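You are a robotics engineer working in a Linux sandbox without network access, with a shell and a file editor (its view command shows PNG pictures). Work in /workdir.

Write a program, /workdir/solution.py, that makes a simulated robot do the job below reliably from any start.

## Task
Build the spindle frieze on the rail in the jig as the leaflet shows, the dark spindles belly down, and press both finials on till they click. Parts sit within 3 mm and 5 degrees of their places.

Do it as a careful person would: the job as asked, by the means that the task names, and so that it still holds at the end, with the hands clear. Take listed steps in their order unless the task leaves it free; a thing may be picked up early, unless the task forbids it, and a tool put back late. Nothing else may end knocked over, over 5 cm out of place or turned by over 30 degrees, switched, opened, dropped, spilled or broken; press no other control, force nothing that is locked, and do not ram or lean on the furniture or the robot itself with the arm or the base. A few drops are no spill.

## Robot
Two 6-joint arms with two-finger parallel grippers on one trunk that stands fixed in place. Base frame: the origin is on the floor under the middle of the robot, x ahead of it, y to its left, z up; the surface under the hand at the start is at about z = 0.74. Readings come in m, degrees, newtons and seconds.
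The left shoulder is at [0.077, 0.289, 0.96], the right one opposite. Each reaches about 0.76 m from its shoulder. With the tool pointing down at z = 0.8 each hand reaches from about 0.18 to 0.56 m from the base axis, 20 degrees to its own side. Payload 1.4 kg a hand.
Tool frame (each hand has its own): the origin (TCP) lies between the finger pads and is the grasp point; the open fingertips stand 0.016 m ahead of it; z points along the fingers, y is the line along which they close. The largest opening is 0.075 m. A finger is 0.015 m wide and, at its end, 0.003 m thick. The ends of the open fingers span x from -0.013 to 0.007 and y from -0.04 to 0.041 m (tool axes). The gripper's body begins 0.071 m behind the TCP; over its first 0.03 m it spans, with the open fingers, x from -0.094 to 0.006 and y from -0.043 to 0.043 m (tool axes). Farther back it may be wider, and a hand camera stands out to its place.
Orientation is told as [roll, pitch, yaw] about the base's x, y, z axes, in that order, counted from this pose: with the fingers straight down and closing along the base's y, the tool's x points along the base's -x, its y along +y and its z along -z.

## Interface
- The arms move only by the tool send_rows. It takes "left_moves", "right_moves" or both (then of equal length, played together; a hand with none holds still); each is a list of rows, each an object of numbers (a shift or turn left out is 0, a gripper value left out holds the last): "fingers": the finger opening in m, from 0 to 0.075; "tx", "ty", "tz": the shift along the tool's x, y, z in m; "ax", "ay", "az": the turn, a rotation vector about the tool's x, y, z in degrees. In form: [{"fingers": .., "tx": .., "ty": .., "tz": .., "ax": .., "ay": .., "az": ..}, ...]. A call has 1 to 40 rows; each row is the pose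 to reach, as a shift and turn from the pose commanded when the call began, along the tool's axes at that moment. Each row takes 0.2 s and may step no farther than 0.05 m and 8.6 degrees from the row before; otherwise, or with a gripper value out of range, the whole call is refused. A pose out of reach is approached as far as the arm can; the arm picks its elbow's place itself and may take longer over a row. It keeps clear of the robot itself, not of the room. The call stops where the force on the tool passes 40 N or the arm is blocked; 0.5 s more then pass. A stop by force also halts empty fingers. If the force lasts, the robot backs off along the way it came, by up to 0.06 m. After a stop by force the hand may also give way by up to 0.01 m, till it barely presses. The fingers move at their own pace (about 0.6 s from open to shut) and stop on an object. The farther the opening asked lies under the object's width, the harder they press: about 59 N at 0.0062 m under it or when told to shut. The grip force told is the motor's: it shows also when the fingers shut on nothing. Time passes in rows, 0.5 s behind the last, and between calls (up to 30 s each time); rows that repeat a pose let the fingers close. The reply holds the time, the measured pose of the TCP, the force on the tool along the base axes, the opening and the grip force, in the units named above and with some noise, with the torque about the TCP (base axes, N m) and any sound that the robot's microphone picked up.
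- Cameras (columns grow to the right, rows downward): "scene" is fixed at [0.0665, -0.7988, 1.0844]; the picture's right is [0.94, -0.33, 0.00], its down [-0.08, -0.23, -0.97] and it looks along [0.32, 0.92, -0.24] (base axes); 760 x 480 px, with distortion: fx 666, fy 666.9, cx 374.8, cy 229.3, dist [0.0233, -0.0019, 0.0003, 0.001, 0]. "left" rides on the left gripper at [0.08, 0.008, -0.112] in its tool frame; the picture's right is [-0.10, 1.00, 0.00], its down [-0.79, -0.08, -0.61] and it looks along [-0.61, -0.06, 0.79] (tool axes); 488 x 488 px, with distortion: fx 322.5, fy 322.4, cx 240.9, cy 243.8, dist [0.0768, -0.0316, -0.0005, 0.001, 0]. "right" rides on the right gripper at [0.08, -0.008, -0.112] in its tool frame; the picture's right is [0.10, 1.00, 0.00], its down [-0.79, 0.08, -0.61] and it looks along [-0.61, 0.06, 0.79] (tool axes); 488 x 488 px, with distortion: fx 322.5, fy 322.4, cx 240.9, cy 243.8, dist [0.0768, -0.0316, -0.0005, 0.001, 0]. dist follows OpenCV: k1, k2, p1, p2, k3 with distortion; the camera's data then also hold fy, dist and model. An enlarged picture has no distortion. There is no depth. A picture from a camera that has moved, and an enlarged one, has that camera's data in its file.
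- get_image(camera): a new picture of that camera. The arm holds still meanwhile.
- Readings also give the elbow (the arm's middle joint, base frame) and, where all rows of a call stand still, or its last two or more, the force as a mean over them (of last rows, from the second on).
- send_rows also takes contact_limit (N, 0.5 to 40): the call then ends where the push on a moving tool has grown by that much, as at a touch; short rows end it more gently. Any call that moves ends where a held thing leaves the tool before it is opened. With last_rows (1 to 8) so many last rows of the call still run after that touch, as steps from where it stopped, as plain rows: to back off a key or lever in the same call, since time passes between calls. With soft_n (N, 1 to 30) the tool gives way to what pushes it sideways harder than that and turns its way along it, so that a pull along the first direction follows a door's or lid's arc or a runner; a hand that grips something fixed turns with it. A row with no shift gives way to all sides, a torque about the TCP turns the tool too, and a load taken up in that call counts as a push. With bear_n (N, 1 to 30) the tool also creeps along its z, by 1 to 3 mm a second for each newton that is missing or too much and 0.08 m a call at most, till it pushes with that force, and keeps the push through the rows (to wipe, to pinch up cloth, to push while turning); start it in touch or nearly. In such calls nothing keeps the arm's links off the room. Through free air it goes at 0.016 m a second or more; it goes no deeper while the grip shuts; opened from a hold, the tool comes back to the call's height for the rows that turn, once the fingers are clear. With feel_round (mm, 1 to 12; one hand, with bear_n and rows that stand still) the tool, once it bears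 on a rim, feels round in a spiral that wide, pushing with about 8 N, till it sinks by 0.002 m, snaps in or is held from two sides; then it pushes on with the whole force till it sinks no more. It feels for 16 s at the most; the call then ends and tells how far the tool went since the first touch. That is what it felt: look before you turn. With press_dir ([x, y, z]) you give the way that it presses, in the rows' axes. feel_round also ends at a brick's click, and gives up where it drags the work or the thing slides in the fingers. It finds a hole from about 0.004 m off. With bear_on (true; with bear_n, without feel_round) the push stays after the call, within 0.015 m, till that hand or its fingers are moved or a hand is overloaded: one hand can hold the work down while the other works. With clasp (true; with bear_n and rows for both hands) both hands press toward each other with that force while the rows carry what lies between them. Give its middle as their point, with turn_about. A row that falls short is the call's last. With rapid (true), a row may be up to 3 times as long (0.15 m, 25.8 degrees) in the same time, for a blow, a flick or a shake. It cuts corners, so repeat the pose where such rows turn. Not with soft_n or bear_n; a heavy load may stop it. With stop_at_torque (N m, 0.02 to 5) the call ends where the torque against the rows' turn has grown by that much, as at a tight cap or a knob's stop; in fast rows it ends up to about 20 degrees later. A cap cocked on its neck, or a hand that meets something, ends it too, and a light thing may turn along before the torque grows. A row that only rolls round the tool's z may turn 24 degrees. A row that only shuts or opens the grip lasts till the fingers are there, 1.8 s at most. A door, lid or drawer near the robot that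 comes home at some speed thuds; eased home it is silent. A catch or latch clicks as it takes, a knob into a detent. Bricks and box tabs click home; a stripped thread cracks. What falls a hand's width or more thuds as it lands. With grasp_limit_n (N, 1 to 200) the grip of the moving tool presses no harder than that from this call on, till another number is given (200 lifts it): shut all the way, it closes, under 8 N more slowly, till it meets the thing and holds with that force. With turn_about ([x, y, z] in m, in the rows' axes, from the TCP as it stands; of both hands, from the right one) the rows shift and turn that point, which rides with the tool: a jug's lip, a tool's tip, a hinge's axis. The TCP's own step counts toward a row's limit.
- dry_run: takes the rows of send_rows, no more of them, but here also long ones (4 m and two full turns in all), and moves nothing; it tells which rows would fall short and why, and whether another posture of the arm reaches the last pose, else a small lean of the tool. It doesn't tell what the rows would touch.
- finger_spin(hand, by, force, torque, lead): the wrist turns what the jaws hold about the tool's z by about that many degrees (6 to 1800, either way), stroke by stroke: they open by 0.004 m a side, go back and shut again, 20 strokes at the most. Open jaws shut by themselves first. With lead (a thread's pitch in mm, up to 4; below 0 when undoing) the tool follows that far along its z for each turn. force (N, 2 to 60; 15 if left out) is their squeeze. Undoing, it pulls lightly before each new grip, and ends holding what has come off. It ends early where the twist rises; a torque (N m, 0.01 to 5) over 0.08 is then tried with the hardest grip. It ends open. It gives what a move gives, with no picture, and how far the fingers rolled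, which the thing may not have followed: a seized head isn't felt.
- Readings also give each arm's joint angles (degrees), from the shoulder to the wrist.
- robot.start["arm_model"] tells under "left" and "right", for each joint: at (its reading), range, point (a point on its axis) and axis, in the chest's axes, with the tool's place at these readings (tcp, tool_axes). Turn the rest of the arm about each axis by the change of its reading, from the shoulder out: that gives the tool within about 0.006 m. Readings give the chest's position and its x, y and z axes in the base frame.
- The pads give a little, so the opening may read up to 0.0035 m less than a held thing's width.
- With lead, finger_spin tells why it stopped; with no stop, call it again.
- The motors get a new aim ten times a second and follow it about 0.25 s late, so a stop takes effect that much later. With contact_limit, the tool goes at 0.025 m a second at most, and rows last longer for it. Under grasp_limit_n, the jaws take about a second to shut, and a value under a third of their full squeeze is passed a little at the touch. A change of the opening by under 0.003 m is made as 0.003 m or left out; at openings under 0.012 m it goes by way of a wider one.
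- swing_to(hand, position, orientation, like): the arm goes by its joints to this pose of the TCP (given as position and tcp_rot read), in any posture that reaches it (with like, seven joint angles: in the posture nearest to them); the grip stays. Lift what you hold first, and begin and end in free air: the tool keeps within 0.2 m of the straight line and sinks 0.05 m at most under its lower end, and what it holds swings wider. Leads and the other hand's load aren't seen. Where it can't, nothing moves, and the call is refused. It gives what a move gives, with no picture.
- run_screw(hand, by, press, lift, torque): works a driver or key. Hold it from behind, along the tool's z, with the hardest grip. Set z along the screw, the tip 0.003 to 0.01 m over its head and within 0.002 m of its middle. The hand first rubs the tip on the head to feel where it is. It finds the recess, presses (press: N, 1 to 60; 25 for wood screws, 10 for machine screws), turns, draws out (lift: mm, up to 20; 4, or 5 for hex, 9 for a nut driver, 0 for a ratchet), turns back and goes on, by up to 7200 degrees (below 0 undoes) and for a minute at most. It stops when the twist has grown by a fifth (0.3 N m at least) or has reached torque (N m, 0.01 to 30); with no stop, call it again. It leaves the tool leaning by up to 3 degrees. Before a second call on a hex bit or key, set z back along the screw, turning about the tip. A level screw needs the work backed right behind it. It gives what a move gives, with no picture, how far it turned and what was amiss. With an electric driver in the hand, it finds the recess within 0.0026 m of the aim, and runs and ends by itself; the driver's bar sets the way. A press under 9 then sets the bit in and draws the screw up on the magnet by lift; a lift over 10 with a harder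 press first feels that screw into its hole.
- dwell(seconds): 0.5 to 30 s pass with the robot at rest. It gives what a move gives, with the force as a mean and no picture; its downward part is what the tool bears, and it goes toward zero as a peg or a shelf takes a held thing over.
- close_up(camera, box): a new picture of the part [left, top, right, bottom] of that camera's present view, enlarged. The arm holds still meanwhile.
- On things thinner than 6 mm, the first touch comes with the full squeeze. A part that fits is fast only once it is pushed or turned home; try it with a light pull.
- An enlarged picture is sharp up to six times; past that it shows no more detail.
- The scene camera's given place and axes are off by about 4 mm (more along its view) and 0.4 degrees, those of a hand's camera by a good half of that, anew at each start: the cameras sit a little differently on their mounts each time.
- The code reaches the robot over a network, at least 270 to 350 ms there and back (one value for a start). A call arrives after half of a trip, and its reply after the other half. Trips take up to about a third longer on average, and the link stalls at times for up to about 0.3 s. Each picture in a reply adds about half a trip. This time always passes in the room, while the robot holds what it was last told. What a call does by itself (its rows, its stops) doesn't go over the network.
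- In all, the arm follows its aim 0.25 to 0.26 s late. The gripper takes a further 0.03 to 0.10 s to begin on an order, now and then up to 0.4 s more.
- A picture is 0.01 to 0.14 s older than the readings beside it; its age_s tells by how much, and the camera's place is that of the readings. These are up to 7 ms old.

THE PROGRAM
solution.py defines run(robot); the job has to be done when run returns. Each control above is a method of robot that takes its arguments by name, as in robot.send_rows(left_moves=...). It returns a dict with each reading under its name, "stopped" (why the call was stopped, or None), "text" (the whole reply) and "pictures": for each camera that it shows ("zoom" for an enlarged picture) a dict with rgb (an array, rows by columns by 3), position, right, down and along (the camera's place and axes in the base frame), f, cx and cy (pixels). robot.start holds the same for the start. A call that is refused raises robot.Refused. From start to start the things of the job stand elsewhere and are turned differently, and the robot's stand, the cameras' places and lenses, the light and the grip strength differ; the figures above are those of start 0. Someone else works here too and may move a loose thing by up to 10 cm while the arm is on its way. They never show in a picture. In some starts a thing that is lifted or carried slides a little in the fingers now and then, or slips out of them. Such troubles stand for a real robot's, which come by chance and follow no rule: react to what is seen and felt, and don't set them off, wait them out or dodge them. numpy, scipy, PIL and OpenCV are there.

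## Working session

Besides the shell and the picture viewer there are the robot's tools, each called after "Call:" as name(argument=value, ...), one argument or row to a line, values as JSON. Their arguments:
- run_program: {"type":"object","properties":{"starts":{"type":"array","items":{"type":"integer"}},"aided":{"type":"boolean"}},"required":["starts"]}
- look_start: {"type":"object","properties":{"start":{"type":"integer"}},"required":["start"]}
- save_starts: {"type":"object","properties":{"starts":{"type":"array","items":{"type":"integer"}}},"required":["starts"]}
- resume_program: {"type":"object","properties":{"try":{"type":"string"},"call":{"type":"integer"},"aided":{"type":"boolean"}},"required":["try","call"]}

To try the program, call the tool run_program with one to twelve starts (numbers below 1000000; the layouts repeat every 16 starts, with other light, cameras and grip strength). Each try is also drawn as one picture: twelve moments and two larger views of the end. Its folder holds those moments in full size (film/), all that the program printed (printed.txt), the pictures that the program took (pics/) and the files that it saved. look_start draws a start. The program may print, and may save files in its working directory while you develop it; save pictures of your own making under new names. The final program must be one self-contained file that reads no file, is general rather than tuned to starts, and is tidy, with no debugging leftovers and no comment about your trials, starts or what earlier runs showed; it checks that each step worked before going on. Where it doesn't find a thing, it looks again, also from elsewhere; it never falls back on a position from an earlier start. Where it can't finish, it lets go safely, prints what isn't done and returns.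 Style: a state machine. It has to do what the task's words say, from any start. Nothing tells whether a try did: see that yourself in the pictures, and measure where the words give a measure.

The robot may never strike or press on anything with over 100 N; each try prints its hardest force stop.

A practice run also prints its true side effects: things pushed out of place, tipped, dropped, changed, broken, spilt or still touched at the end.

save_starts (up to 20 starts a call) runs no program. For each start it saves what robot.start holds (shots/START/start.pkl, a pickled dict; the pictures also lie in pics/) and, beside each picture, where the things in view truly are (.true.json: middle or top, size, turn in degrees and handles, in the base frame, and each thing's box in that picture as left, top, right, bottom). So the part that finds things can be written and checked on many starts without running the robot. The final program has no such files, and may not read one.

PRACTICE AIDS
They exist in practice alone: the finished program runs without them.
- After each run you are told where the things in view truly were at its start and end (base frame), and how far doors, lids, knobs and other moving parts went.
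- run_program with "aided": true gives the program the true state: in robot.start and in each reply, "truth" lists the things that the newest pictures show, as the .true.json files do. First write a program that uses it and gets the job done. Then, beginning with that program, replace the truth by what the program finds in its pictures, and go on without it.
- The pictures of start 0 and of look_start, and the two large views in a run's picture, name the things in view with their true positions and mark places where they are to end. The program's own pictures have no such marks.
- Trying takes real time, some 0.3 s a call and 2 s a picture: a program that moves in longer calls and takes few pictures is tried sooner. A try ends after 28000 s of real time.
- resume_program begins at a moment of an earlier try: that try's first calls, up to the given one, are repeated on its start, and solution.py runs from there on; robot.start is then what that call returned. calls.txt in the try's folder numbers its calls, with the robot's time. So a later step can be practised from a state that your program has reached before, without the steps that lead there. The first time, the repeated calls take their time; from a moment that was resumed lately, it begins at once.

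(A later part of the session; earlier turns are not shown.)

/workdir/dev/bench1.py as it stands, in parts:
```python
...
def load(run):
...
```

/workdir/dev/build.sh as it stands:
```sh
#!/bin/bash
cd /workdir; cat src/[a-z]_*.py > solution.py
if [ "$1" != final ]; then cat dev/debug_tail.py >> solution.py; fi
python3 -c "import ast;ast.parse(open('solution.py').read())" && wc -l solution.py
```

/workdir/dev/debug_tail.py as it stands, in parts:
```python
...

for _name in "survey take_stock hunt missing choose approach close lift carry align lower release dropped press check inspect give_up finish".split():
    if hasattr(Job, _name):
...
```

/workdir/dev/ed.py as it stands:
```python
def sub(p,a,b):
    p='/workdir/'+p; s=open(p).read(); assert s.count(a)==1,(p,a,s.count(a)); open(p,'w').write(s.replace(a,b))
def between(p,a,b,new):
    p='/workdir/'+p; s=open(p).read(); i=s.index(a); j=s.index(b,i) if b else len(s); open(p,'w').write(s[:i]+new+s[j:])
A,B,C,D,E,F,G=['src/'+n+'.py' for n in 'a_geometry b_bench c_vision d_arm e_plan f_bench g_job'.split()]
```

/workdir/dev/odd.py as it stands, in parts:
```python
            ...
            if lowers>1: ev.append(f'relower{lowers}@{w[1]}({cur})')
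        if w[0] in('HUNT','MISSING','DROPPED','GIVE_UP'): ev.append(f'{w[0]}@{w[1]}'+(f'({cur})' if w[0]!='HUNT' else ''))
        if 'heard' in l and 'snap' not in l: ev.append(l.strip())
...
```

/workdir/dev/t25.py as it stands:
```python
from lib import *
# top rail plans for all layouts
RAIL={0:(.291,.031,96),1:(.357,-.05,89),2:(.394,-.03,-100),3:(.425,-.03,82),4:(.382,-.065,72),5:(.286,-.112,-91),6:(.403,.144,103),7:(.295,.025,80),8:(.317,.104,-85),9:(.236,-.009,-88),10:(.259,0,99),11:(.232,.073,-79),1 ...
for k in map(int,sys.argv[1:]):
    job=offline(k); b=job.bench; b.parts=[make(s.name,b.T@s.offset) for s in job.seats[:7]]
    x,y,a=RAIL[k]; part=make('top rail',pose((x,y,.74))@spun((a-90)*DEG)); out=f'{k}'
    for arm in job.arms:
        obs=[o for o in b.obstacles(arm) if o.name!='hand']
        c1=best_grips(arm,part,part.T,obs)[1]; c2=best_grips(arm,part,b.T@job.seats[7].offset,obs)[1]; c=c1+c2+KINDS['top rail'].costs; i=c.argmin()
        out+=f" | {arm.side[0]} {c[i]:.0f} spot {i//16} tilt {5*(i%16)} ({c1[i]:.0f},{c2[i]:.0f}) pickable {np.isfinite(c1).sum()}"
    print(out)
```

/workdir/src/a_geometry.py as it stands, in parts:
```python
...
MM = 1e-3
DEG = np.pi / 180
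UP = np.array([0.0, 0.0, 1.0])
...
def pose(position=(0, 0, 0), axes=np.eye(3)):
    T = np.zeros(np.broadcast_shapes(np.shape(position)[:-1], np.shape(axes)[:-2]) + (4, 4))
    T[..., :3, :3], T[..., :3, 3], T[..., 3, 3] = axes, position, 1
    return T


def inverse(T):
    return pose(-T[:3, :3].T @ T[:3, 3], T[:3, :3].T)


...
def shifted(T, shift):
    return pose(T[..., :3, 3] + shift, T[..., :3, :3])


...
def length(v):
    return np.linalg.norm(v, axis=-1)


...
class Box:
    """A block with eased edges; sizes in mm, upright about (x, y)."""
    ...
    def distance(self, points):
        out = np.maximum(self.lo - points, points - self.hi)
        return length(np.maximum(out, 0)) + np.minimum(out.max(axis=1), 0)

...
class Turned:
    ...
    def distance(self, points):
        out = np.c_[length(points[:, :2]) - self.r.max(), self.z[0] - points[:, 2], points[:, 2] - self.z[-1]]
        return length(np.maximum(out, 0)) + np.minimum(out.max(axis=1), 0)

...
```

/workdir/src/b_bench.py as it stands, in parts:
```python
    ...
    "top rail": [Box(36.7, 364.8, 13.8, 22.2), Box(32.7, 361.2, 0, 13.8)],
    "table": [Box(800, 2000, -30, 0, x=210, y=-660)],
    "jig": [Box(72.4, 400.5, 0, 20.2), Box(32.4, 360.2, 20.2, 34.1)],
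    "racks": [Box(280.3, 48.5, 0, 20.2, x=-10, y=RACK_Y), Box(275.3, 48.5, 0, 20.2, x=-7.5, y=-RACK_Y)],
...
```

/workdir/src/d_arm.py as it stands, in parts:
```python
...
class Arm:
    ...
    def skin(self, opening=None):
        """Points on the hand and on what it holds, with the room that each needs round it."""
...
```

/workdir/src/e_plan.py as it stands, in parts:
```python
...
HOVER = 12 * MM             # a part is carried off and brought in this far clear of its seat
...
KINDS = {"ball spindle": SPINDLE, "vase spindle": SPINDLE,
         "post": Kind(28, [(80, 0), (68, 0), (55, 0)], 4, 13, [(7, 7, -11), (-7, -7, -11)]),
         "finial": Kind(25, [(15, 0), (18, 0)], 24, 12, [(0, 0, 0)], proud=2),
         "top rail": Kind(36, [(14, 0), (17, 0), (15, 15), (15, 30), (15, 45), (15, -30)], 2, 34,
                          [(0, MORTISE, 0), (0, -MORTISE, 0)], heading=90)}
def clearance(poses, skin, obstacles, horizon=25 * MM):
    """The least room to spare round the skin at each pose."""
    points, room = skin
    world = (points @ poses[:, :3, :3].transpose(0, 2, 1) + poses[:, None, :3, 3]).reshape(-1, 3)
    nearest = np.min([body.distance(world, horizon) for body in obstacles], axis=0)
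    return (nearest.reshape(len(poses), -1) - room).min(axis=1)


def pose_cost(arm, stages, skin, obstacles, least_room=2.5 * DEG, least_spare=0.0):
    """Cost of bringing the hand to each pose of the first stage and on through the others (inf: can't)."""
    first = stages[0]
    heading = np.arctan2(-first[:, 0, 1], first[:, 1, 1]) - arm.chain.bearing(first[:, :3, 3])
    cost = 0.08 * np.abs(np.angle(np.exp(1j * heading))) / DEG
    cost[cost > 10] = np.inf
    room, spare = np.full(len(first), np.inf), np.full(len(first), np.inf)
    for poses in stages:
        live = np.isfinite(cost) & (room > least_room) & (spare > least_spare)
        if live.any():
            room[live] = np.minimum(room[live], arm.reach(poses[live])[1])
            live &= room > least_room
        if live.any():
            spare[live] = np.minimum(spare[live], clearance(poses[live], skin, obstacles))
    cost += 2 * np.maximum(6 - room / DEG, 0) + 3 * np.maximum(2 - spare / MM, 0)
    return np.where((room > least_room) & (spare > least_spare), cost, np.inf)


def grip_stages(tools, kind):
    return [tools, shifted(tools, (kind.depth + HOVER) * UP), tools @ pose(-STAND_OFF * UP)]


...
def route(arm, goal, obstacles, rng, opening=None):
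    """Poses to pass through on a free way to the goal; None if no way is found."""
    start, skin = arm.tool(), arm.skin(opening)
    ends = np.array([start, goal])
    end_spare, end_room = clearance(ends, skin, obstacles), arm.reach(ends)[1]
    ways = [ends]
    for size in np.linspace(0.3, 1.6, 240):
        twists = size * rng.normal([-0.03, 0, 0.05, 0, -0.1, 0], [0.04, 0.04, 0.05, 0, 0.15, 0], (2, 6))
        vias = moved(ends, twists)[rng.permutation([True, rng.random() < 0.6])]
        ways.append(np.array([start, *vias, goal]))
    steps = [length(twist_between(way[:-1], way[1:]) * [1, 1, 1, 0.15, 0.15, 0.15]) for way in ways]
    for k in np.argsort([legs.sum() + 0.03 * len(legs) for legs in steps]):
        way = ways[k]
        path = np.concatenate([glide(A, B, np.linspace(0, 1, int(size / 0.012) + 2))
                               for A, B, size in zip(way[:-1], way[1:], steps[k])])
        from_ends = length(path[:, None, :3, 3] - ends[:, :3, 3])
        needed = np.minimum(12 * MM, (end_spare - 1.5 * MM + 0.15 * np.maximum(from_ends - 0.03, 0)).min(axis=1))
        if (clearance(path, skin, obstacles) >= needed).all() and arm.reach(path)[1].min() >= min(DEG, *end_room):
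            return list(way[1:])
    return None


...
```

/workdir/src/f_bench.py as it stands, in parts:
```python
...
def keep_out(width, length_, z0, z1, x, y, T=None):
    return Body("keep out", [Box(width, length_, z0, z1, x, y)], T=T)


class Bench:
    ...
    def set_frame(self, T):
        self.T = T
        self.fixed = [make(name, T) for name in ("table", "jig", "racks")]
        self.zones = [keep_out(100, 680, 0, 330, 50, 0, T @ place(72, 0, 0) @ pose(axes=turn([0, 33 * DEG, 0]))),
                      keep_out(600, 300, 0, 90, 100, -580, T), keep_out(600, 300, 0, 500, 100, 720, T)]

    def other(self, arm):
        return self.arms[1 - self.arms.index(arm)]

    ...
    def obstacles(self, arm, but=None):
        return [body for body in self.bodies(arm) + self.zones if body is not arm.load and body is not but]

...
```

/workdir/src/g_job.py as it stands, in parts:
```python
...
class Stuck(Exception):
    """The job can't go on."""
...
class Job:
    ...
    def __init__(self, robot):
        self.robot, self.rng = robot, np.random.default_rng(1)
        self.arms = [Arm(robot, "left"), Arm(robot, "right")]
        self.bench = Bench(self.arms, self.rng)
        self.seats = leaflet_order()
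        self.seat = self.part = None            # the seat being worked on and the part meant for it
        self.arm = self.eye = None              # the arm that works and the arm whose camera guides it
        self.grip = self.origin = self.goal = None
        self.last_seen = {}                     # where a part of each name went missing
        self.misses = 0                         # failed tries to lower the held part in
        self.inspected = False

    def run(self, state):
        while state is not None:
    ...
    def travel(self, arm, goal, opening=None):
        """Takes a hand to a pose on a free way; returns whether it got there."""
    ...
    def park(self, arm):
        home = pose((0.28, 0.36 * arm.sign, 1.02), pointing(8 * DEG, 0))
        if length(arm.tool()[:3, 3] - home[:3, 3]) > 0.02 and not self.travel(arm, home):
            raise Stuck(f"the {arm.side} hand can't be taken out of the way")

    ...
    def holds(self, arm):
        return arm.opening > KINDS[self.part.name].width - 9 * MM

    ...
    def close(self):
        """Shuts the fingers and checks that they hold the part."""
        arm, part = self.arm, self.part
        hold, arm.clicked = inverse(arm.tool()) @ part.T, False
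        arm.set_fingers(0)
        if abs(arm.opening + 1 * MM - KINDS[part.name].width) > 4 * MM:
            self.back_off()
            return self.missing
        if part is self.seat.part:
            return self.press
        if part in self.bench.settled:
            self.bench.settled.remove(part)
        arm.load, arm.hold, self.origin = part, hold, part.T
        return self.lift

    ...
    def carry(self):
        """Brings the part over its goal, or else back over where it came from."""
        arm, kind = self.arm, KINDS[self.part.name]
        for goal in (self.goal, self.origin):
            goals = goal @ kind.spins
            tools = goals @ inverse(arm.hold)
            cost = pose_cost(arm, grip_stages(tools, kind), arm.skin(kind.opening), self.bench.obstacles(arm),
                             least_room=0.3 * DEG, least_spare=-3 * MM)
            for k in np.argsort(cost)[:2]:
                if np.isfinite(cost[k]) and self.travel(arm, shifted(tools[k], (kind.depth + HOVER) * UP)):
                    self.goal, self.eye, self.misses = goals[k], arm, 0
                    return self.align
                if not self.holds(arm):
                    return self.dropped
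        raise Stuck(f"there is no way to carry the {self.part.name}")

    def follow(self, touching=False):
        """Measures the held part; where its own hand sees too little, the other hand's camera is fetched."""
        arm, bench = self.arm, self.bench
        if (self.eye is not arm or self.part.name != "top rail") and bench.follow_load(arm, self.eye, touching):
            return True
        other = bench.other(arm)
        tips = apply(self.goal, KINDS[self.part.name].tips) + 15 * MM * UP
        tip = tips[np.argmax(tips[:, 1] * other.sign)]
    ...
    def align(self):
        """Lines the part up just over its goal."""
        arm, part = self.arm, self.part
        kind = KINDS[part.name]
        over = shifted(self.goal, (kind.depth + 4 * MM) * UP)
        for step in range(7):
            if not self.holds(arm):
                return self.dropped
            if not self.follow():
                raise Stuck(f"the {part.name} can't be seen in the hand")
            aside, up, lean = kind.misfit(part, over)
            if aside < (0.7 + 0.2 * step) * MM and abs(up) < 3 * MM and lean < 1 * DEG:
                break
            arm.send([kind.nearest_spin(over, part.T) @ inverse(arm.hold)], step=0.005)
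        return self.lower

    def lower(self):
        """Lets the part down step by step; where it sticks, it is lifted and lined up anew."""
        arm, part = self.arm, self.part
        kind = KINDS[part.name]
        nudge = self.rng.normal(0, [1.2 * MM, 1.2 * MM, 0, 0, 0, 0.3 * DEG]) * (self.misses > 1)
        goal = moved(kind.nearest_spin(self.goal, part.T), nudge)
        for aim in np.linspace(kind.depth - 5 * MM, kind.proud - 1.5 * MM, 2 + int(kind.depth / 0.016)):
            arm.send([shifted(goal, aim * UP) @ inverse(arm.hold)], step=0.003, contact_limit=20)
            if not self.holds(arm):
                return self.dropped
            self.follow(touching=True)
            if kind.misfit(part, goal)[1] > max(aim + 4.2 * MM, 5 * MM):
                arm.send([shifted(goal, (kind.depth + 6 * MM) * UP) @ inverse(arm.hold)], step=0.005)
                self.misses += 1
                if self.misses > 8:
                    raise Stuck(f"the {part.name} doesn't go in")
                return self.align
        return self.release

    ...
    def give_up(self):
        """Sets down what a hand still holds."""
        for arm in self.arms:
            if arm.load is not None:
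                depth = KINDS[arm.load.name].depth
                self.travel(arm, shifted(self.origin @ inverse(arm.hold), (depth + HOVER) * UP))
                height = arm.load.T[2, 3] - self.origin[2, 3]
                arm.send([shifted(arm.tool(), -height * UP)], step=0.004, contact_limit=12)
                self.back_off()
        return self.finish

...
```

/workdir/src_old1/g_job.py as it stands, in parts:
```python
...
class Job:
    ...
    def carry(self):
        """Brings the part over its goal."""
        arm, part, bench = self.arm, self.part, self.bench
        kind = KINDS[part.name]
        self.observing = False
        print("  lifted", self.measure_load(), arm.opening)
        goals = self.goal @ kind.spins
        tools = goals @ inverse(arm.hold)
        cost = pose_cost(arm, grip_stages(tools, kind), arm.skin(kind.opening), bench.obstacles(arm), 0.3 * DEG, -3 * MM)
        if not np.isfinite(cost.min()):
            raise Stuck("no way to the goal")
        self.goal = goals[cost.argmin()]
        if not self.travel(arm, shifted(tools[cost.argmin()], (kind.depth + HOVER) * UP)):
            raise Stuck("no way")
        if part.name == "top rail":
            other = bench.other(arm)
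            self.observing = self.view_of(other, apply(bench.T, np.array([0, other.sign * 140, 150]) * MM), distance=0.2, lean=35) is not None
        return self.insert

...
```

```bash
cd /workdir/dev; cp -r ../src ../src_old2; python3 - <<'E'
from ed import *
sub(B,'''    "table": [Box(800, 2000, -30, 0, x=210, y=-660)],
''','''    "table": [Box(260, 770, -30, 0, x=-60, y=-45), Box(100, 125, -30, 0, x=120, y=277.5),
              Box(100, 215, -30, 0, x=120, y=-322.5)],      # only where it is bare
''')
sub(F,'''        self.zones = [keep_out(100, 680''','''        self.zones = [keep_out(800, 2000, -30, 0, 210, -660, T),
                      keep_out(100, 680''')
sub(E,'''    """The least room to spare round the skin at each pose."""''','''    """The least room to spare round the skin, for each obstacle and each pose."""''')
sub(E,'''    nearest = np.min([body.distance(world, horizon) for body in obstacles], axis=0)
    return (nearest.reshape(len(poses), -1) - room).min(axis=1)''','''    return np.array([(body.distance(world, horizon).reshape(len(poses), -1) - room).min(axis=1) for body in obstacles])''')
sub(E,'clearance(poses[live], skin, obstacles))','clearance(poses[live], skin, obstacles).min(axis=0))')
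sub(E,'''        from_ends = length(path[:, None, :3, 3] - ends[:, :3, 3])
        needed = np.minimum(12 * MM, (end_spare - 1.5 * MM + 0.15 * np.maximum(from_ends - 0.03, 0)).min(axis=1))
''','''        growth = 0.15 * np.maximum(length(path[:, None, :3, 3] - ends[:, :3, 3]) - 0.03, 0)
        needed = np.minimum(12 * MM, (end_spare[:, None] - 1.5 * MM + growth).min(axis=2))
''')
sub(G,'''            if not self.follow():
                raise Stuck(f"the {part.name} can't be seen in the hand")
''','''            if not self.follow():
                return self.take_back
''')
sub(G,'''                if self.misses > 8:
                    raise Stuck(f"the {part.name} doesn't go in")
                return self.align
''','''                return self.align if self.misses < 6 else self.take_back
''')
sub(G,'''        arm, kind = self.arm, KINDS[self.part.name]
        for goal in (self.goal, self.origin):
            goals = goal @ kind.spins
            tools = goals @ inverse(arm.hold)
            cost = pose_cost(arm, grip_stages(tools, kind), arm.skin(kind.opening), self.bench.obstacles(arm),
                             least_room=0.3 * DEG, least_spare=-3 * MM)
            for k in np.argsort(cost)[:2]:
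                if np.isfinite(cost[k]) and self.travel(arm, shifted(tools[k], (kind.depth + HOVER) * UP)):
                    self.goal, self.eye, self.misses = goals[k], arm, 0
                    return self.align
                if not self.holds(arm):
                    return self.dropped
        raise Stuck(f"there is no way to carry the {self.part.name}")
''','''        arm, kind = self.arm, KINDS[self.part.name]
        self.park(self.bench.other(arm))
        goals = self.goal @ kind.spins
        tools = goals @ inverse(arm.hold)
        cost = pose_cost(arm, grip_stages(tools, kind), arm.skin(kind.opening), self.bench.obstacles(arm),
                         least_room=0.3 * DEG, least_spare=-3 * MM)
        for k in np.argsort(cost)[:2]:
            if np.isfinite(cost[k]) and self.travel(arm, shifted(tools[k], (kind.depth + HOVER) * UP)):
                self.goal, self.eye, self.misses = goals[k], arm, 0
                return self.align
            if not self.holds(arm):
                return self.dropped
        return self.take_back

    def take_back(self):
        """Makes the place where the held part came from its goal, so that it can be gripped anew."""
        if self.returning:
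            raise Stuck(f"the {self.part.name} can't be put back")
        self.goal, self.returning = self.origin, True
        return self.carry
''')
sub(G,'"""Brings the part over its goal, or else back over where it came from."""','"""Brings the part over its goal."""')
sub(G,'arm.load, arm.hold, self.origin = part, hold, part.T','arm.load, arm.hold, self.origin, self.returning = part, hold, part.T, False')
sub(G,'        self.inspected = False\n\n    def run','        self.inspected = self.returning = False\n\n    def run')
sub(G,'''                depth = KINDS[arm.load.name].depth
                self.travel(arm, shifted(self.origin @ inverse(arm.hold), (depth + HOVER) * UP))
''','''                depth = KINDS[arm.load.name].depth
                self.park(self.bench.other(arm))
                self.travel(arm, shifted(self.origin @ inverse(arm.hold), (depth + HOVER) * UP))
''')
E
sed -i 's/dropped press check/dropped take_back press check/' debug_tail.py; sed -i "s/'DROPPED','GIVE_UP'/'DROPPED','GIVE_UP','TAKE_BACK'/" odd.py; ./build.sh; python3 t25.py 0 11 2>&1 | tail -5
```

```text
1716 solution.py
0 | l 7 spot 1 tilt 15 (3,4) pickable 31 | r 8 spot 1 tilt 15 (3,4) pickable 31
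11 | l 14 spot 1 tilt 5 (4,4) pickable 10 | r 29 spot 4 tilt 20 (9,3) pickable 1
```

Call:
run_program(
  starts=[19,20,23,24,26,27,31,32,38,45,33,37],
  aided=true,
)

```text
start 19: the program ran to its end; ended at 599 s after 339 calls; force stops 0; side effects: none; picture: runs/013_start19/film.png
truly, at the start (base frame, m): top rail middle [0.425, -0.03, 0.751], turned 82.0 degrees; ball spindle middle [0.445, 0.215, 0.81], turned -90.0 degrees; vase spindle middle [0.39, 0.215, 0.81], turned -90.0 degrees; ball spindle middle [0.5, 0.215, 0.81], turned -90.0 degrees; vase spindle middle [0.555, 0.215, 0.81], turned -90.0 degrees; ball spindle middle [0.61, 0.215, 0.81], turned -90.0 degrees; end post middle [0.535, -0.325, 0.82], turned -90.0 degrees; end post middle [0.6, -0.325, 0.82], turned -90.0 degrees; acorn finial middle [0.422, -0.333, 0.778], turned -87.0 degrees; acorn finial middle [0.491, -0.329, 0.778], turned -84.0 degrees; lift crank wheel middle [0.38, 0.66, 1.017], turned to -0.0 degrees (shut 0.0, open 2880.0); bottom rail middle [0.51, -0.055, 0.763], turned -90.0 degrees; lift brake lever middle [0.559, 0.715, 0.805], turned to -0.0 degrees (shut 0.0, open 25.0)
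truly, at the end (base frame, m): top rail middle [0.51, -0.055, 0.885], turned 90.0 degrees; ball spindle middle [0.51, -0.159, 0.824], turned -120.0 degrees; vase spindle middle [0.51, -0.107, 0.824], turned -135.0 degrees; ball spindle middle [0.511, -0.056, 0.824], turned -105.0 degrees; vase spindle middle [0.511, -0.003, 0.824], turned -90.0 degrees; ball spindle middle [0.511, 0.049, 0.824], turned -105.0 degrees; end post middle [0.511, 0.1, 0.834], turned -90.0 degrees; end post middle [0.51, -0.211, 0.834], turned -90.0 degrees; acorn finial middle [0.511, 0.1, 0.915], turned -21.0 degrees; acorn finial middle [0.51, -0.211, 0.915], turned -66.0 degrees; lift crank wheel middle [0.38, 0.66, 1.017], turned to -0.0 degrees (shut 0.0, open 2880.0); brass lever middle [0.388, -0.565, 0.755], turned -90.0 degrees; steel lever middle [0.445, -0.565, 0.755], turned -90.0 degrees; copper lever middle [0.501, -0.565, 0.755], turned -90.0 degrees; dead bolt middle [0.575, -0.544, 0.748], turned -90.0 degrees
truly, parts that move: lift crank wheel turns from 0 (shut) to 2880 (open) degrees: -0 at the start, -0 to -0 on the way, -0 at the end; lift brake lever turns from 0 (shut) to 25 (open) degrees: -0 at the start, -0 to -0 on the way, -0 at the end
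Done: the frieze is built.
calls 339 real 648 cpu 104

start 20: the program ran to its end; ended at 642 s after 354 calls; force stops 0; side effects: none; picture: runs/013_start20/film.png
truly, at the start (base frame, m): top rail middle [0.382, -0.065, 0.751], turned 72.0 degrees; ball spindle middle [0.445, 0.265, 0.81], turned -90.0 degrees; vase spindle middle [0.39, 0.265, 0.81], turned -90.0 degrees; ball spindle middle [0.5, 0.265, 0.81], turned -90.0 degrees; vase spindle middle [0.555, 0.265, 0.81], turned -90.0 degrees; ball spindle middle [0.61, 0.265, 0.81], turned -90.0 degrees; end post middle [0.535, -0.275, 0.82], turned -90.0 degrees; end post middle [0.6, -0.275, 0.82], turned -90.0 degrees; acorn finial middle [0.417, -0.281, 0.778], turned -90.0 degrees; acorn finial middle [0.483, -0.273, 0.778], turned -88.0 degrees; brass lever middle [0.388, -0.515, 0.755], turned -90.0 degrees; bottom rail middle [0.51, -0.005, 0.763], turned -90.0 degrees; steel lever middle [0.445, -0.515, 0.755], turned -90.0 degrees; copper lever middle [0.501, -0.515, 0.755], turned -90.0 degrees; cross screwdriver middle [0.38, -0.735, 0.755], turned 90.0 degrees; dead bolt middle [0.575, -0.494, 0.748], turned -90.0 degrees
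truly, at the end (base frame, m): top rail middle [0.51, -0.005, 0.885], turned 90.0 degrees; ball spindle middle [0.51, -0.109, 0.824], turned -135.0 degrees; vase spindle middle [0.51, -0.057, 0.824], turned -150.0 degrees; ball spindle middle [0.51, -0.005, 0.824], turned -120.0 degrees; vase spindle middle [0.51, 0.047, 0.824], turned -105.0 degrees; ball spindle middle [0.51, 0.099, 0.824], turned -120.0 degrees; end post middle [0.51, 0.151, 0.834], turned -90.0 degrees; end post middle [0.51, -0.161, 0.834], turned 0.0 degrees; acorn finial middle [0.51, 0.151, 0.915], turned -73.0 degrees; acorn finial middle [0.51, -0.161, 0.915], turned -72.0 degrees; brass lever middle [0.388, -0.515, 0.755], turned -90.0 degrees; steel lever middle [0.445, -0.515, 0.755], turned -90.0 degrees; lift crank wheel middle [0.38, 0.71, 1.017], turned to -0.0 degrees (shut 0.0, open 2880.0); copper lever middle [0.501, -0.515, 0.755], turned -90.0 degrees; dead bolt middle [0.575, -0.494, 0.748], turned -90.0 degrees
truly, parts that move: lift crank wheel turns from 0 (shut) to 2880 (open) degrees: -0 at the start, -0 to -0 on the way, -0 at the end
Done: the frieze is built.
calls 354 real 695 cpu 111

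start 23: the program ran to its end; ended at 607 s after 326 calls; force stops 0; side effects: none; picture: runs/013_start23/film.png
truly, at the start (base frame, m): top rail middle [0.295, 0.025, 0.751], turned 80.0 degrees; ball spindle middle [0.345, 0.315, 0.81], turned -90.0 degrees; vase spindle middle [0.29, 0.315, 0.81], turned -90.0 degrees; ball spindle middle [0.4, 0.315, 0.81], turned -90.0 degrees; vase spindle middle [0.455, 0.315, 0.81], turned -90.0 degrees; ball spindle middle [0.51, 0.315, 0.81], turned -90.0 degrees; end post middle [0.435, -0.225, 0.82], turned -90.0 degrees; end post middle [0.5, -0.225, 0.82], turned -90.0 degrees; acorn finial middle [0.314, -0.236, 0.778], turned -89.0 degrees; acorn finial middle [0.372, -0.219, 0.778], turned -89.0 degrees; lift crank wheel middle [0.28, 0.76, 1.017], turned to -0.0 degrees (shut 0.0, open 2880.0); bottom rail middle [0.41, 0.045, 0.763], turned -90.0 degrees; lift brake lever middle [0.459, 0.815, 0.805], turned to -0.0 degrees (shut 0.0, open 25.0)
truly, at the end (base frame, m): top rail middle [0.409, 0.045, 0.885], turned 90.0 degrees; ball spindle middle [0.409, -0.058, 0.824], turned -135.0 degrees; vase spindle middle [0.409, -0.007, 0.824], turned -135.0 degrees; ball spindle middle [0.409, 0.045, 0.824], turned -120.0 degrees; vase spindle middle [0.409, 0.097, 0.824], turned -135.0 degrees; ball spindle middle [0.41, 0.149, 0.824], turned -120.0 degrees; end post middle [0.41, 0.201, 0.834], turned 0.0 degrees; end post middle [0.409, -0.111, 0.835], turned 0.0 degrees; acorn finial middle [0.41, 0.201, 0.915], turned -44.0 degrees; acorn finial middle [0.409, -0.111, 0.915], turned -75.0 degrees; brass lever middle [0.288, -0.465, 0.755], turned -90.0 degrees; steel lever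 middle [0.345, -0.465, 0.755], turned -90.0 degrees; copper lever middle [0.401, -0.465, 0.755], turned -90.0 degrees; dead bolt middle [0.475, -0.444, 0.748], turned -90.0 degrees; latch bolt middle [0.535, -0.45, 0.747], turned -90.0 degrees; lift crank wheel middle [0.28, 0.76, 1.017], turned to -0.0 degrees (shut 0.0, open 2880.0)
truly, parts that move: lift crank wheel turns from 0 (shut) to 2880 (open) degrees: -0 at the start, -0 to -0 on the way, -0 at the end; lift brake lever turns from 0 (shut) to 25 (open) degrees: -0 at the start, -0 to -0 on the way, -0 at the end
Done: the frieze is built.
calls 326 real 622 cpu 96

start 24: the program ran to its end; ended at 623 s after 332 calls; force stops 0; side effects: none; picture: runs/013_start24/film.png
truly, at the start (base frame, m): top rail middle [0.317, 0.104, 0.751], turned -85.0 degrees; ball spindle middle [0.395, 0.365, 0.81], turned -90.0 degrees; vase spindle middle [0.34, 0.365, 0.81], turned -90.0 degrees; ball spindle middle [0.45, 0.365, 0.81], turned -90.0 degrees; vase spindle middle [0.505, 0.365, 0.81], turned -90.0 degrees; ball spindle middle [0.56, 0.365, 0.81], turned -90.0 degrees; end post middle [0.485, -0.175, 0.82], turned -90.0 degrees; end post middle [0.55, -0.175, 0.82], turned -90.0 degrees; acorn finial middle [0.366, -0.179, 0.778], turned -100.0 degrees; acorn finial middle [0.44, -0.172, 0.778], turned -96.0 degrees; brass lever middle [0.338, -0.415, 0.755], turned -90.0 degrees; steel lever middle [0.395, -0.415, 0.755], turned -90.0 degrees; copper lever middle [0.451, -0.415, 0.755], turned -90.0 degrees; cross screwdriver middle [0.33, -0.635, 0.755], turned 90.0 degrees; dead bolt middle [0.525, -0.394, 0.748], turned -90.0 degrees; lift crank wheel middle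 [0.33, 0.81, 1.017], turned to -0.0 degrees (shut 0.0, open 2880.0)
truly, at the end (base frame, m): top rail middle [0.46, 0.094, 0.885], turned -90.0 degrees; ball spindle middle [0.46, -0.009, 0.824], turned -150.0 degrees; vase spindle middle [0.46, 0.043, 0.824], turned -150.0 degrees; ball spindle middle [0.46, 0.094, 0.824], turned -135.0 degrees; vase spindle middle [0.46, 0.147, 0.824], turned -120.0 degrees; ball spindle middle [0.46, 0.199, 0.824], turned -105.0 degrees; end post middle [0.46, 0.251, 0.834], turned 90.0 degrees; end post middle [0.46, -0.062, 0.834], turned -90.0 degrees; acorn finial middle [0.46, -0.062, 0.915], turned -83.0 degrees; acorn finial middle [0.46, 0.251, 0.915], turned -52.0 degrees; brass lever middle [0.338, -0.415, 0.755], turned -90.0 degrees; steel lever middle [0.395, -0.415, 0.755], turned -90.0 degrees; copper lever middle [0.451, -0.415, 0.755], turned -90.0 degrees; dead bolt middle [0.525, -0.394, 0.748], turned -90.0 degrees; cross screwdriver middle [0.33, -0.635, 0.755], turned 90.0 degrees; latch bolt middle [0.585, -0.4, 0.747], turned -90.0 degrees
truly, parts that move: lift crank wheel turns from 0 (shut) to 2880 (open) degrees: -0 at the start, -0 to -0 on the way, -0 at the end
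Done: the frieze is built.
calls 332 real 639 cpu 101

start 26: the program ran to its end; ended at 558 s after 313 calls; force stops 0; side effects: none; picture: runs/013_start26/film.png
truly, at the start (base frame, m): top rail middle [0.259, 0.0, 0.751], turned 99.0 degrees; ball spindle middle [0.295, 0.265, 0.81], turned -90.0 degrees; vase spindle middle [0.24, 0.265, 0.81], turned -90.0 degrees; ball spindle middle [0.35, 0.265, 0.81], turned -90.0 degrees; vase spindle middle [0.405, 0.265, 0.81], turned -90.0 degrees; ball spindle middle [0.46, 0.265, 0.81], turned -90.0 degrees; end post middle [0.385, -0.275, 0.82], turned -90.0 degrees; end post middle [0.45, -0.275, 0.82], turned -90.0 degrees; acorn finial middle [0.259, -0.275, 0.778], turned -89.0 degrees; acorn finial middle [0.336, -0.266, 0.778], turned -83.0 degrees; lift crank wheel middle [0.23, 0.71, 1.017], turned to -0.0 degrees (shut 0.0, open 2880.0); dead bolt middle [0.425, -0.494, 0.748], turned -90.0 degrees; steel lever middle [0.295, -0.515, 0.755], turned -90.0 degrees; copper lever middle [0.351, -0.515, 0.755], turned -90.0 degrees; brass lever middle [0.238, -0.515, 0.755], turned -90.0 degrees; latch bolt middle [0.485, -0.5, 0.747], turned -90.0 degrees
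truly, at the end (base frame, m): top rail middle [0.36, -0.005, 0.885], turned 90.0 degrees; ball spindle middle [0.36, -0.109, 0.824], turned -135.0 degrees; vase spindle middle [0.361, -0.057, 0.824], turned -164.0 degrees; ball spindle middle [0.361, -0.005, 0.824], turned -120.0 degrees; vase spindle middle [0.36, 0.047, 0.824], turned -135.0 degrees; ball spindle middle [0.36, 0.099, 0.824], turned -120.0 degrees; end post middle [0.36, 0.151, 0.834], turned 0.0 degrees; end post middle [0.36, -0.161, 0.834], turned 0.0 degrees; acorn finial middle [0.36, 0.151, 0.915], turned -47.0 degrees; acorn finial middle [0.36, -0.161, 0.915], turned -52.0 degrees; steel lever middle [0.295, -0.515, 0.755], turned -90.0 degrees; brass lever middle [0.238, -0.515, 0.755], turned -90.0 degrees; copper lever middle [0.351, -0.515, 0.755], turned -90.0 degrees; dead bolt middle [0.425, -0.494, 0.748], turned -90.0 degrees; lift crank wheel middle [0.23, 0.71, 1.017], turned to -0.0 degrees (shut 0.0, open 2880.0); latch bolt middle [0.485, -0.5, 0.747], turned -90.0 degrees
truly, parts that move: lift crank wheel turns from 0 (shut) to 2880 (open) degrees: -0 at the start, -0 to -0 on the way, -0 at the end
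Done: the frieze is built.
calls 313 real 608 cpu 96

start 27: the program ran to its end; ended at 631 s after 330 calls; force stops 0; side effects: none; picture: runs/013_start27/film.png
truly, at the start (base frame, m): top rail middle [0.232, 0.073, 0.751], turned -79.0 degrees; ball spindle middle [0.295, 0.365, 0.81], turned -90.0 degrees; vase spindle middle [0.24, 0.365, 0.81], turned -90.0 degrees; ball spindle middle [0.35, 0.365, 0.81], turned -90.0 degrees; vase spindle middle [0.405, 0.365, 0.81], turned -90.0 degrees; ball spindle middle [0.46, 0.365, 0.81], turned -90.0 degrees; end post middle [0.385, -0.175, 0.82], turned -90.0 degrees; end post middle [0.45, -0.175, 0.82], turned -90.0 degrees; acorn finial middle [0.255, -0.171, 0.778], turned -98.0 degrees; acorn finial middle [0.33, -0.183, 0.778], turned -85.0 degrees; bottom rail middle [0.36, 0.095, 0.763], turned -90.0 degrees; dead bolt middle [0.425, -0.394, 0.748], turned -90.0 degrees; brass lever middle [0.238, -0.415, 0.755], turned -90.0 degrees; steel lever middle [0.295, -0.415, 0.755], turned -90.0 degrees
truly, at the end (base frame, m): top rail middle [0.36, 0.094, 0.885], turned -90.0 degrees; ball spindle middle [0.36, -0.009, 0.824], turned -151.0 degrees; vase spindle middle [0.36, 0.043, 0.824], turned -120.0 degrees; ball spindle middle [0.359, 0.095, 0.824], turned -135.0 degrees; vase spindle middle [0.36, 0.146, 0.824], turned -120.0 degrees; ball spindle middle [0.36, 0.199, 0.824], turned -105.0 degrees; end post middle [0.36, 0.251, 0.834], turned 0.0 degrees; end post middle [0.36, -0.061, 0.834], turned 0.0 degrees; acorn finial middle [0.36, 0.251, 0.915], turned -38.0 degrees; acorn finial middle [0.36, -0.061, 0.915], turned -69.0 degrees; steel lever middle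 [0.295, -0.415, 0.755], turned -90.0 degrees; brass lever middle [0.238, -0.415, 0.755], turned -90.0 degrees; copper lever middle [0.351, -0.415, 0.755], turned -90.0 degrees; dead bolt middle [0.425, -0.394, 0.748], turned -90.0 degrees; latch bolt middle [0.485, -0.4, 0.747], turned -90.0 degrees; bottom rail middle [0.36, 0.095, 0.763], turned -90.0 degrees
Done: the frieze is built.
calls 330 real 674 cpu 104

start 31: the program ran to its end; ended at 630 s after 342 calls; force stops 0; side effects: none; picture: runs/013_start31/film.png
truly, at the start (base frame, m): top rail middle [0.379, -0.025, 0.751], turned -98.0 degrees; ball spindle middle [0.445, 0.265, 0.81], turned -90.0 degrees; vase spindle middle [0.39, 0.265, 0.81], turned -90.0 degrees; ball spindle middle [0.5, 0.265, 0.81], turned -90.0 degrees; vase spindle middle [0.555, 0.265, 0.81], turned -90.0 degrees; ball spindle middle [0.61, 0.265, 0.81], turned -90.0 degrees; end post middle [0.535, -0.275, 0.82], turned -90.0 degrees; end post middle [0.6, -0.275, 0.82], turned -90.0 degrees; acorn finial middle [0.401, -0.27, 0.778], turned -85.0 degrees; acorn finial middle [0.489, -0.267, 0.778], turned -90.0 degrees; lift crank wheel middle [0.38, 0.71, 1.017], turned to -0.0 degrees (shut 0.0, open 2880.0); bottom rail middle [0.51, -0.005, 0.763], turned -90.0 degrees
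truly, at the end (base frame, m): top rail middle [0.511, -0.005, 0.885], turned -90.0 degrees; ball spindle middle [0.51, -0.109, 0.824], turned -135.0 degrees; vase spindle middle [0.51, -0.057, 0.824], turned -150.0 degrees; ball spindle middle [0.511, -0.005, 0.824], turned -120.0 degrees; vase spindle middle [0.511, 0.047, 0.824], turned -135.0 degrees; ball spindle middle [0.51, 0.099, 0.824], turned -120.0 degrees; end post middle [0.511, 0.151, 0.834], turned -90.0 degrees; end post middle [0.511, -0.161, 0.834], turned 0.0 degrees; acorn finial middle [0.511, 0.151, 0.915], turned -37.0 degrees; acorn finial middle [0.511, -0.161, 0.915], turned -75.0 degrees; brass lever middle [0.388, -0.515, 0.755], turned -90.0 degrees; steel lever middle [0.445, -0.515, 0.755], turned -90.0 degrees; lift crank wheel middle [0.38, 0.71, 1.017], turned to -0.0 degrees (shut 0.0, open 2880.0); copper lever middle [0.501, -0.515, 0.755], turned -90.0 degrees; dead bolt middle [0.575, -0.494, 0.748], turned -90.0 degrees
truly, parts that move: lift crank wheel turns from 0 (shut) to 2880 (open) degrees: -0 at the start, -0 to -0 on the way, -0 at the end
Done: the frieze is built.
calls 342 real 639 cpu 104

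start 32: the program ran to its end; ended at 747 s after 415 calls; force stops 0; side effects: none; picture: runs/013_start32/film.png
truly, at the start (base frame, m): top rail middle [0.291, 0.031, 0.751], turned 96.0 degrees; ball spindle middle [0.345, 0.265, 0.81], turned -90.0 degrees; vase spindle middle [0.29, 0.265, 0.81], turned -90.0 degrees; ball spindle middle [0.4, 0.265, 0.81], turned -90.0 degrees; vase spindle middle [0.455, 0.265, 0.81], turned -90.0 degrees; ball spindle middle [0.51, 0.265, 0.81], turned -90.0 degrees; end post middle [0.435, -0.275, 0.82], turned -90.0 degrees; end post middle [0.5, -0.275, 0.82], turned -90.0 degrees; acorn finial middle [0.309, -0.281, 0.778], turned -87.0 degrees; acorn finial middle [0.38, -0.269, 0.778], turned -103.0 degrees; bottom rail middle [0.41, -0.005, 0.763], turned -90.0 degrees; lift crank wheel middle [0.28, 0.71, 1.017], turned to -0.0 degrees (shut 0.0, open 2880.0); leaflet middle [0.666, -0.064, 0.873], turned -88.0 degrees; lift brake lever middle [0.459, 0.765, 0.805], turned to -0.0 degrees (shut 0.0, open 25.0)
truly, at the end (base frame, m): top rail middle [0.41, -0.006, 0.885], turned 90.0 degrees; ball spindle middle [0.41, -0.11, 0.824], turned -120.0 degrees; vase spindle middle [0.41, -0.058, 0.824], turned -120.0 degrees; ball spindle middle [0.41, -0.005, 0.824], turned -135.0 degrees; vase spindle middle [0.41, 0.047, 0.824], turned -135.0 degrees; ball spindle middle [0.41, 0.098, 0.824], turned -120.0 degrees; end post middle [0.41, 0.15, 0.834], turned 0.0 degrees; end post middle [0.41, -0.162, 0.834], turned 0.0 degrees; acorn finial middle [0.41, 0.15, 0.915], turned -54.0 degrees; acorn finial middle [0.41, -0.162, 0.915], turned -90.0 degrees; brass lever middle [0.288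, -0.515, 0.755], turned -90.0 degrees; steel lever middle [0.345, -0.515, 0.755], turned -90.0 degrees; copper lever middle [0.401, -0.515, 0.755], turned -90.0 degrees; lift crank wheel middle [0.28, 0.71, 1.017], turned to -0.0 degrees (shut 0.0, open 2880.0); dead bolt middle [0.475, -0.494, 0.748], turned -90.0 degrees; latch bolt middle [0.535, -0.5, 0.747], turned -90.0 degrees
truly, parts that move: lift crank wheel turns from 0 (shut) to 2880 (open) degrees: -0 at the start, -0 to -0 on the way, -0 at the end; lift brake lever turns from 0 (shut) to 25 (open) degrees: -0 at the start, -0 to -0 on the way, -0 at the end
Done: the frieze is built.
calls 415 real 780 cpu 134

start 38: the program ran to its end; ended at 649 s after 350 calls; force stops 0; side effects: none; picture: runs/013_start38/film.png
truly, at the start (base frame, m): top rail middle [0.403, 0.144, 0.751], turned 103.0 degrees; ball spindle middle [0.445, 0.365, 0.81], turned -90.0 degrees; vase spindle middle [0.39, 0.365, 0.81], turned -90.0 degrees; ball spindle middle [0.5, 0.365, 0.81], turned -90.0 degrees; vase spindle middle [0.555, 0.365, 0.81], turned -90.0 degrees; ball spindle middle [0.61, 0.365, 0.81], turned -90.0 degrees; end post middle [0.535, -0.175, 0.82], turned -90.0 degrees; end post middle [0.6, -0.175, 0.82], turned -90.0 degrees; acorn finial middle [0.417, -0.169, 0.778], turned -91.0 degrees; acorn finial middle [0.486, -0.166, 0.778], turned -90.0 degrees; brass lever middle [0.388, -0.415, 0.755], turned -90.0 degrees; steel lever middle [0.445, -0.415, 0.755], turned -90.0 degrees; copper lever middle [0.501, -0.415, 0.755], turned -90.0 degrees; cross screwdriver middle [0.38, -0.635, 0.755], turned 90.0 degrees; lift crank wheel middle [0.38, 0.81, 1.017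], turned to -0.0 degrees (shut 0.0, open 2880.0); dead bolt middle [0.575, -0.394, 0.748], turned -90.0 degrees
truly, at the end (base frame, m): top rail middle [0.51, 0.095, 0.885], turned 90.0 degrees; ball spindle middle [0.51, -0.009, 0.824], turned -135.0 degrees; vase spindle middle [0.51, 0.043, 0.824], turned -150.0 degrees; ball spindle middle [0.51, 0.095, 0.824], turned -135.0 degrees; vase spindle middle [0.51, 0.148, 0.824], turned -105.0 degrees; ball spindle middle [0.51, 0.199, 0.824], turned -105.0 degrees; end post middle [0.51, 0.251, 0.834], turned -90.0 degrees; end post middle [0.51, -0.061, 0.835], turned 0.0 degrees; acorn finial middle [0.51, 0.251, 0.915], turned -28.0 degrees; acorn finial middle [0.51, -0.061, 0.915], turned -92.0 degrees; brass lever middle [0.388, -0.415, 0.755], turned -90.0 degrees; steel lever middle [0.445, -0.415, 0.755], turned -90.0 degrees; copper lever middle [0.501, -0.415, 0.755], turned -90.0 degrees; dead bolt middle [0.575, -0.394, 0.748], turned -90.0 degrees; cross screwdriver middle [0.38, -0.635, 0.755], turned 90.0 degrees; bottom rail middle [0.51, 0.095, 0.763], turned -90.0 degrees
truly, parts that move: lift crank wheel turns from 0 (shut) to 2880 (open) degrees: -0 at the start, -0 to -0 on the way, -0 at the end
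Done: the frieze is built.
calls 350 real 669 cpu 105

start 45: the program ran to its end; ended at 566 s after 283 calls; force stops 0; side effects: none; picture: runs/013_start45/film.png
truly, at the start (base frame, m): top rail middle [0.333, -0.147, 0.751], turned -104.0 degrees; ball spindle middle [0.395, 0.165, 0.81], turned -90.0 degrees; vase spindle middle [0.34, 0.165, 0.81], turned -90.0 degrees; ball spindle middle [0.45, 0.165, 0.81], turned -90.0 degrees; vase spindle middle [0.505, 0.165, 0.81], turned -90.0 degrees; ball spindle middle [0.56, 0.165, 0.81], turned -90.0 degrees; end post middle [0.485, -0.375, 0.82], turned -90.0 degrees; end post middle [0.55, -0.375, 0.82], turned -90.0 degrees; acorn finial middle [0.341, -0.386, 0.778], turned -88.0 degrees; acorn finial middle [0.394, -0.374, 0.778], turned -84.0 degrees; lift crank wheel middle [0.33, 0.61, 1.017], turned to -0.0 degrees (shut 0.0, open 2880.0); bottom rail middle [0.46, -0.105, 0.763], turned -90.0 degrees; lift brake lever middle [0.509, 0.665, 0.805], turned to -0.0 degrees (shut 0.0, open 25.0)
truly, at the end (base frame, m): top rail middle [0.46, -0.105, 0.885], turned -90.0 degrees; ball spindle middle [0.461, -0.209, 0.824], turned -150.0 degrees; vase spindle middle [0.46, -0.158, 0.824], turned -135.0 degrees; ball spindle middle [0.461, -0.105, 0.824], turned -120.0 degrees; vase spindle middle [0.461, -0.053, 0.824], turned -120.0 degrees; ball spindle middle [0.46, -0.001, 0.824], turned -120.0 degrees; end post middle [0.461, 0.051, 0.834], turned 0.0 degrees; end post middle [0.461, -0.261, 0.834], turned 0.0 degrees; acorn finial middle [0.461, 0.051, 0.915], turned -26.0 degrees; acorn finial middle [0.461, -0.261, 0.915], turned -70.0 degrees; lift crank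 wheel middle [0.33, 0.61, 1.017], turned to -0.0 degrees (shut 0.0, open 2880.0); brass lever middle [0.338, -0.615, 0.755], turned -90.0 degrees; steel lever middle [0.395, -0.615, 0.755], turned -90.0 degrees; copper lever middle [0.451, -0.615, 0.755], turned -90.0 degrees; bottom rail middle [0.46, -0.105, 0.763], turned -90.0 degrees; dead bolt middle [0.525, -0.594, 0.748], turned -90.0 degrees
truly, parts that move: lift crank wheel turns from 0 (shut) to 2880 (open) degrees: -0 at the start, -0 to -0 on the way, -0 at the end; lift brake lever turns from 0 (shut) to 25 (open) degrees: -0 at the start, -0 to -0 on the way, -0 at the end
Done: the frieze is built.
calls 283 real 586 cpu 88

start 33: the program ran to its end; ended at 558 s after 292 calls; force stops 0; side effects: none; picture: runs/013_start33/film.png
truly, at the start (base frame, m): top rail middle [0.357, -0.05, 0.751], turned 89.0 degrees; ball spindle middle [0.395, 0.265, 0.81], turned -90.0 degrees; vase spindle middle [0.34, 0.265, 0.81], turned -90.0 degrees; ball spindle middle [0.45, 0.265, 0.81], turned -90.0 degrees; vase spindle middle [0.505, 0.265, 0.81], turned -90.0 degrees; ball spindle middle [0.56, 0.265, 0.81], turned -90.0 degrees; end post middle [0.485, -0.275, 0.82], turned -90.0 degrees; end post middle [0.55, -0.275, 0.82], turned -90.0 degrees; acorn finial middle [0.347, -0.28, 0.778], turned -102.0 degrees; acorn finial middle [0.414, -0.281, 0.778], turned -87.0 degrees; lift crank wheel middle [0.33, 0.71, 1.017], turned to -0.0 degrees (shut 0.0, open 2880.0); bottom rail middle [0.46, -0.005, 0.763], turned -90.0 degrees; lift brake lever middle [0.509, 0.765, 0.805], turned to -0.0 degrees (shut 0.0, open 25.0)
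truly, at the end (base frame, m): top rail middle [0.46, -0.005, 0.885], turned 90.0 degrees; ball spindle middle [0.459, -0.11, 0.824], turned -135.0 degrees; vase spindle middle [0.459, -0.057, 0.824], turned -135.0 degrees; ball spindle middle [0.459, -0.005, 0.824], turned -120.0 degrees; vase spindle middle [0.46, 0.047, 0.824], turned -135.0 degrees; ball spindle middle [0.459, 0.098, 0.824], turned -120.0 degrees; end post middle [0.46, 0.15, 0.834], turned -90.0 degrees; end post middle [0.46, -0.162, 0.834], turned 0.0 degrees; acorn finial middle [0.46, 0.15, 0.915], turned -107.0 degrees; acorn finial middle [0.46, -0.162, 0.915], turned -72.0 degrees; brass lever middle [0.338, -0.515, 0.755], turned -90.0 degrees; steel lever middle [0.395, -0.515, 0.755], turned -90.0 degrees; copper lever middle [0.451, -0.515, 0.755], turned -90.0 degrees; lift crank wheel middle [0.33, 0.71, 1.017], turned to -0.0 degrees (shut 0.0, open 2880.0); dead bolt middle [0.525, -0.494, 0.748], turned -90.0 degrees; latch bolt middle [0.585, -0.5, 0.747], turned -90.0 degrees
truly, parts that move: lift crank wheel turns from 0 (shut) to 2880 (open) degrees: -0 at the start, -0 to -0 on the way, -0 at the end; lift brake lever turns from 0 (shut) to 25 (open) degrees: -0 at the start, -0 to -0 on the way, -0 at the end
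Done: the frieze is built.
calls 292 real 579 cpu 89

start 37: the program ran to its end; ended at 622 s after 341 calls; force stops 0; side effects: none; picture: runs/013_start37/film.png
truly, at the start (base frame, m): top rail middle [0.286, -0.112, 0.751], turned -91.0 degrees; ball spindle middle [0.395, 0.315, 0.81], turned -90.0 degrees; vase spindle middle [0.34, 0.315, 0.81], turned -90.0 degrees; ball spindle middle [0.45, 0.315, 0.81], turned -90.0 degrees; vase spindle middle [0.505, 0.315, 0.81], turned -90.0 degrees; ball spindle middle [0.56, 0.315, 0.81], turned -90.0 degrees; end post middle [0.485, -0.225, 0.82], turned -90.0 degrees; end post middle [0.55, -0.225, 0.82], turned -90.0 degrees; acorn finial middle [0.341, -0.224, 0.778], turned -106.0 degrees; acorn finial middle [0.44, -0.218, 0.778], turned -82.0 degrees; lift crank wheel middle [0.33, 0.76, 1.017], turned to -0.0 degrees (shut 0.0, open 2880.0); bottom rail middle [0.46, 0.045, 0.763], turned -90.0 degrees
truly, at the end (base frame, m): top rail middle [0.46, 0.045, 0.885], turned -90.0 degrees; ball spindle middle [0.459, -0.059, 0.824], turned -135.0 degrees; vase spindle middle [0.46, -0.007, 0.824], turned -135.0 degrees; ball spindle middle [0.459, 0.045, 0.824], turned -120.0 degrees; vase spindle middle [0.459, 0.097, 0.824], turned -120.0 degrees; ball spindle middle [0.46, 0.149, 0.824], turned -120.0 degrees; end post middle [0.46, 0.201, 0.834], turned 0.0 degrees; end post middle [0.459, -0.111, 0.834], turned -90.0 degrees; acorn finial middle [0.46, 0.201, 0.915], turned -61.0 degrees; acorn finial middle [0.459, -0.111, 0.915], turned -67.0 degrees; brass lever middle [0.338, -0.465, 0.755], turned -90.0 degrees; steel lever middle [0.395, -0.465, 0.755],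 turned -90.0 degrees; copper lever middle [0.451, -0.465, 0.755], turned -90.0 degrees; dead bolt middle [0.525, -0.444, 0.748], turned -90.0 degrees; lift crank wheel middle [0.33, 0.76, 1.017], turned to -0.0 degrees (shut 0.0, open 2880.0); latch bolt middle [0.585, -0.45, 0.747], turned -90.0 degrees
truly, parts that move: lift crank wheel turns from 0 (shut) to 2880 (open) degrees: -0 at the start, -0 to -0 on the way, -0 at the end
Done: the frieze is built.
calls 341 real 640 cpu 98
```

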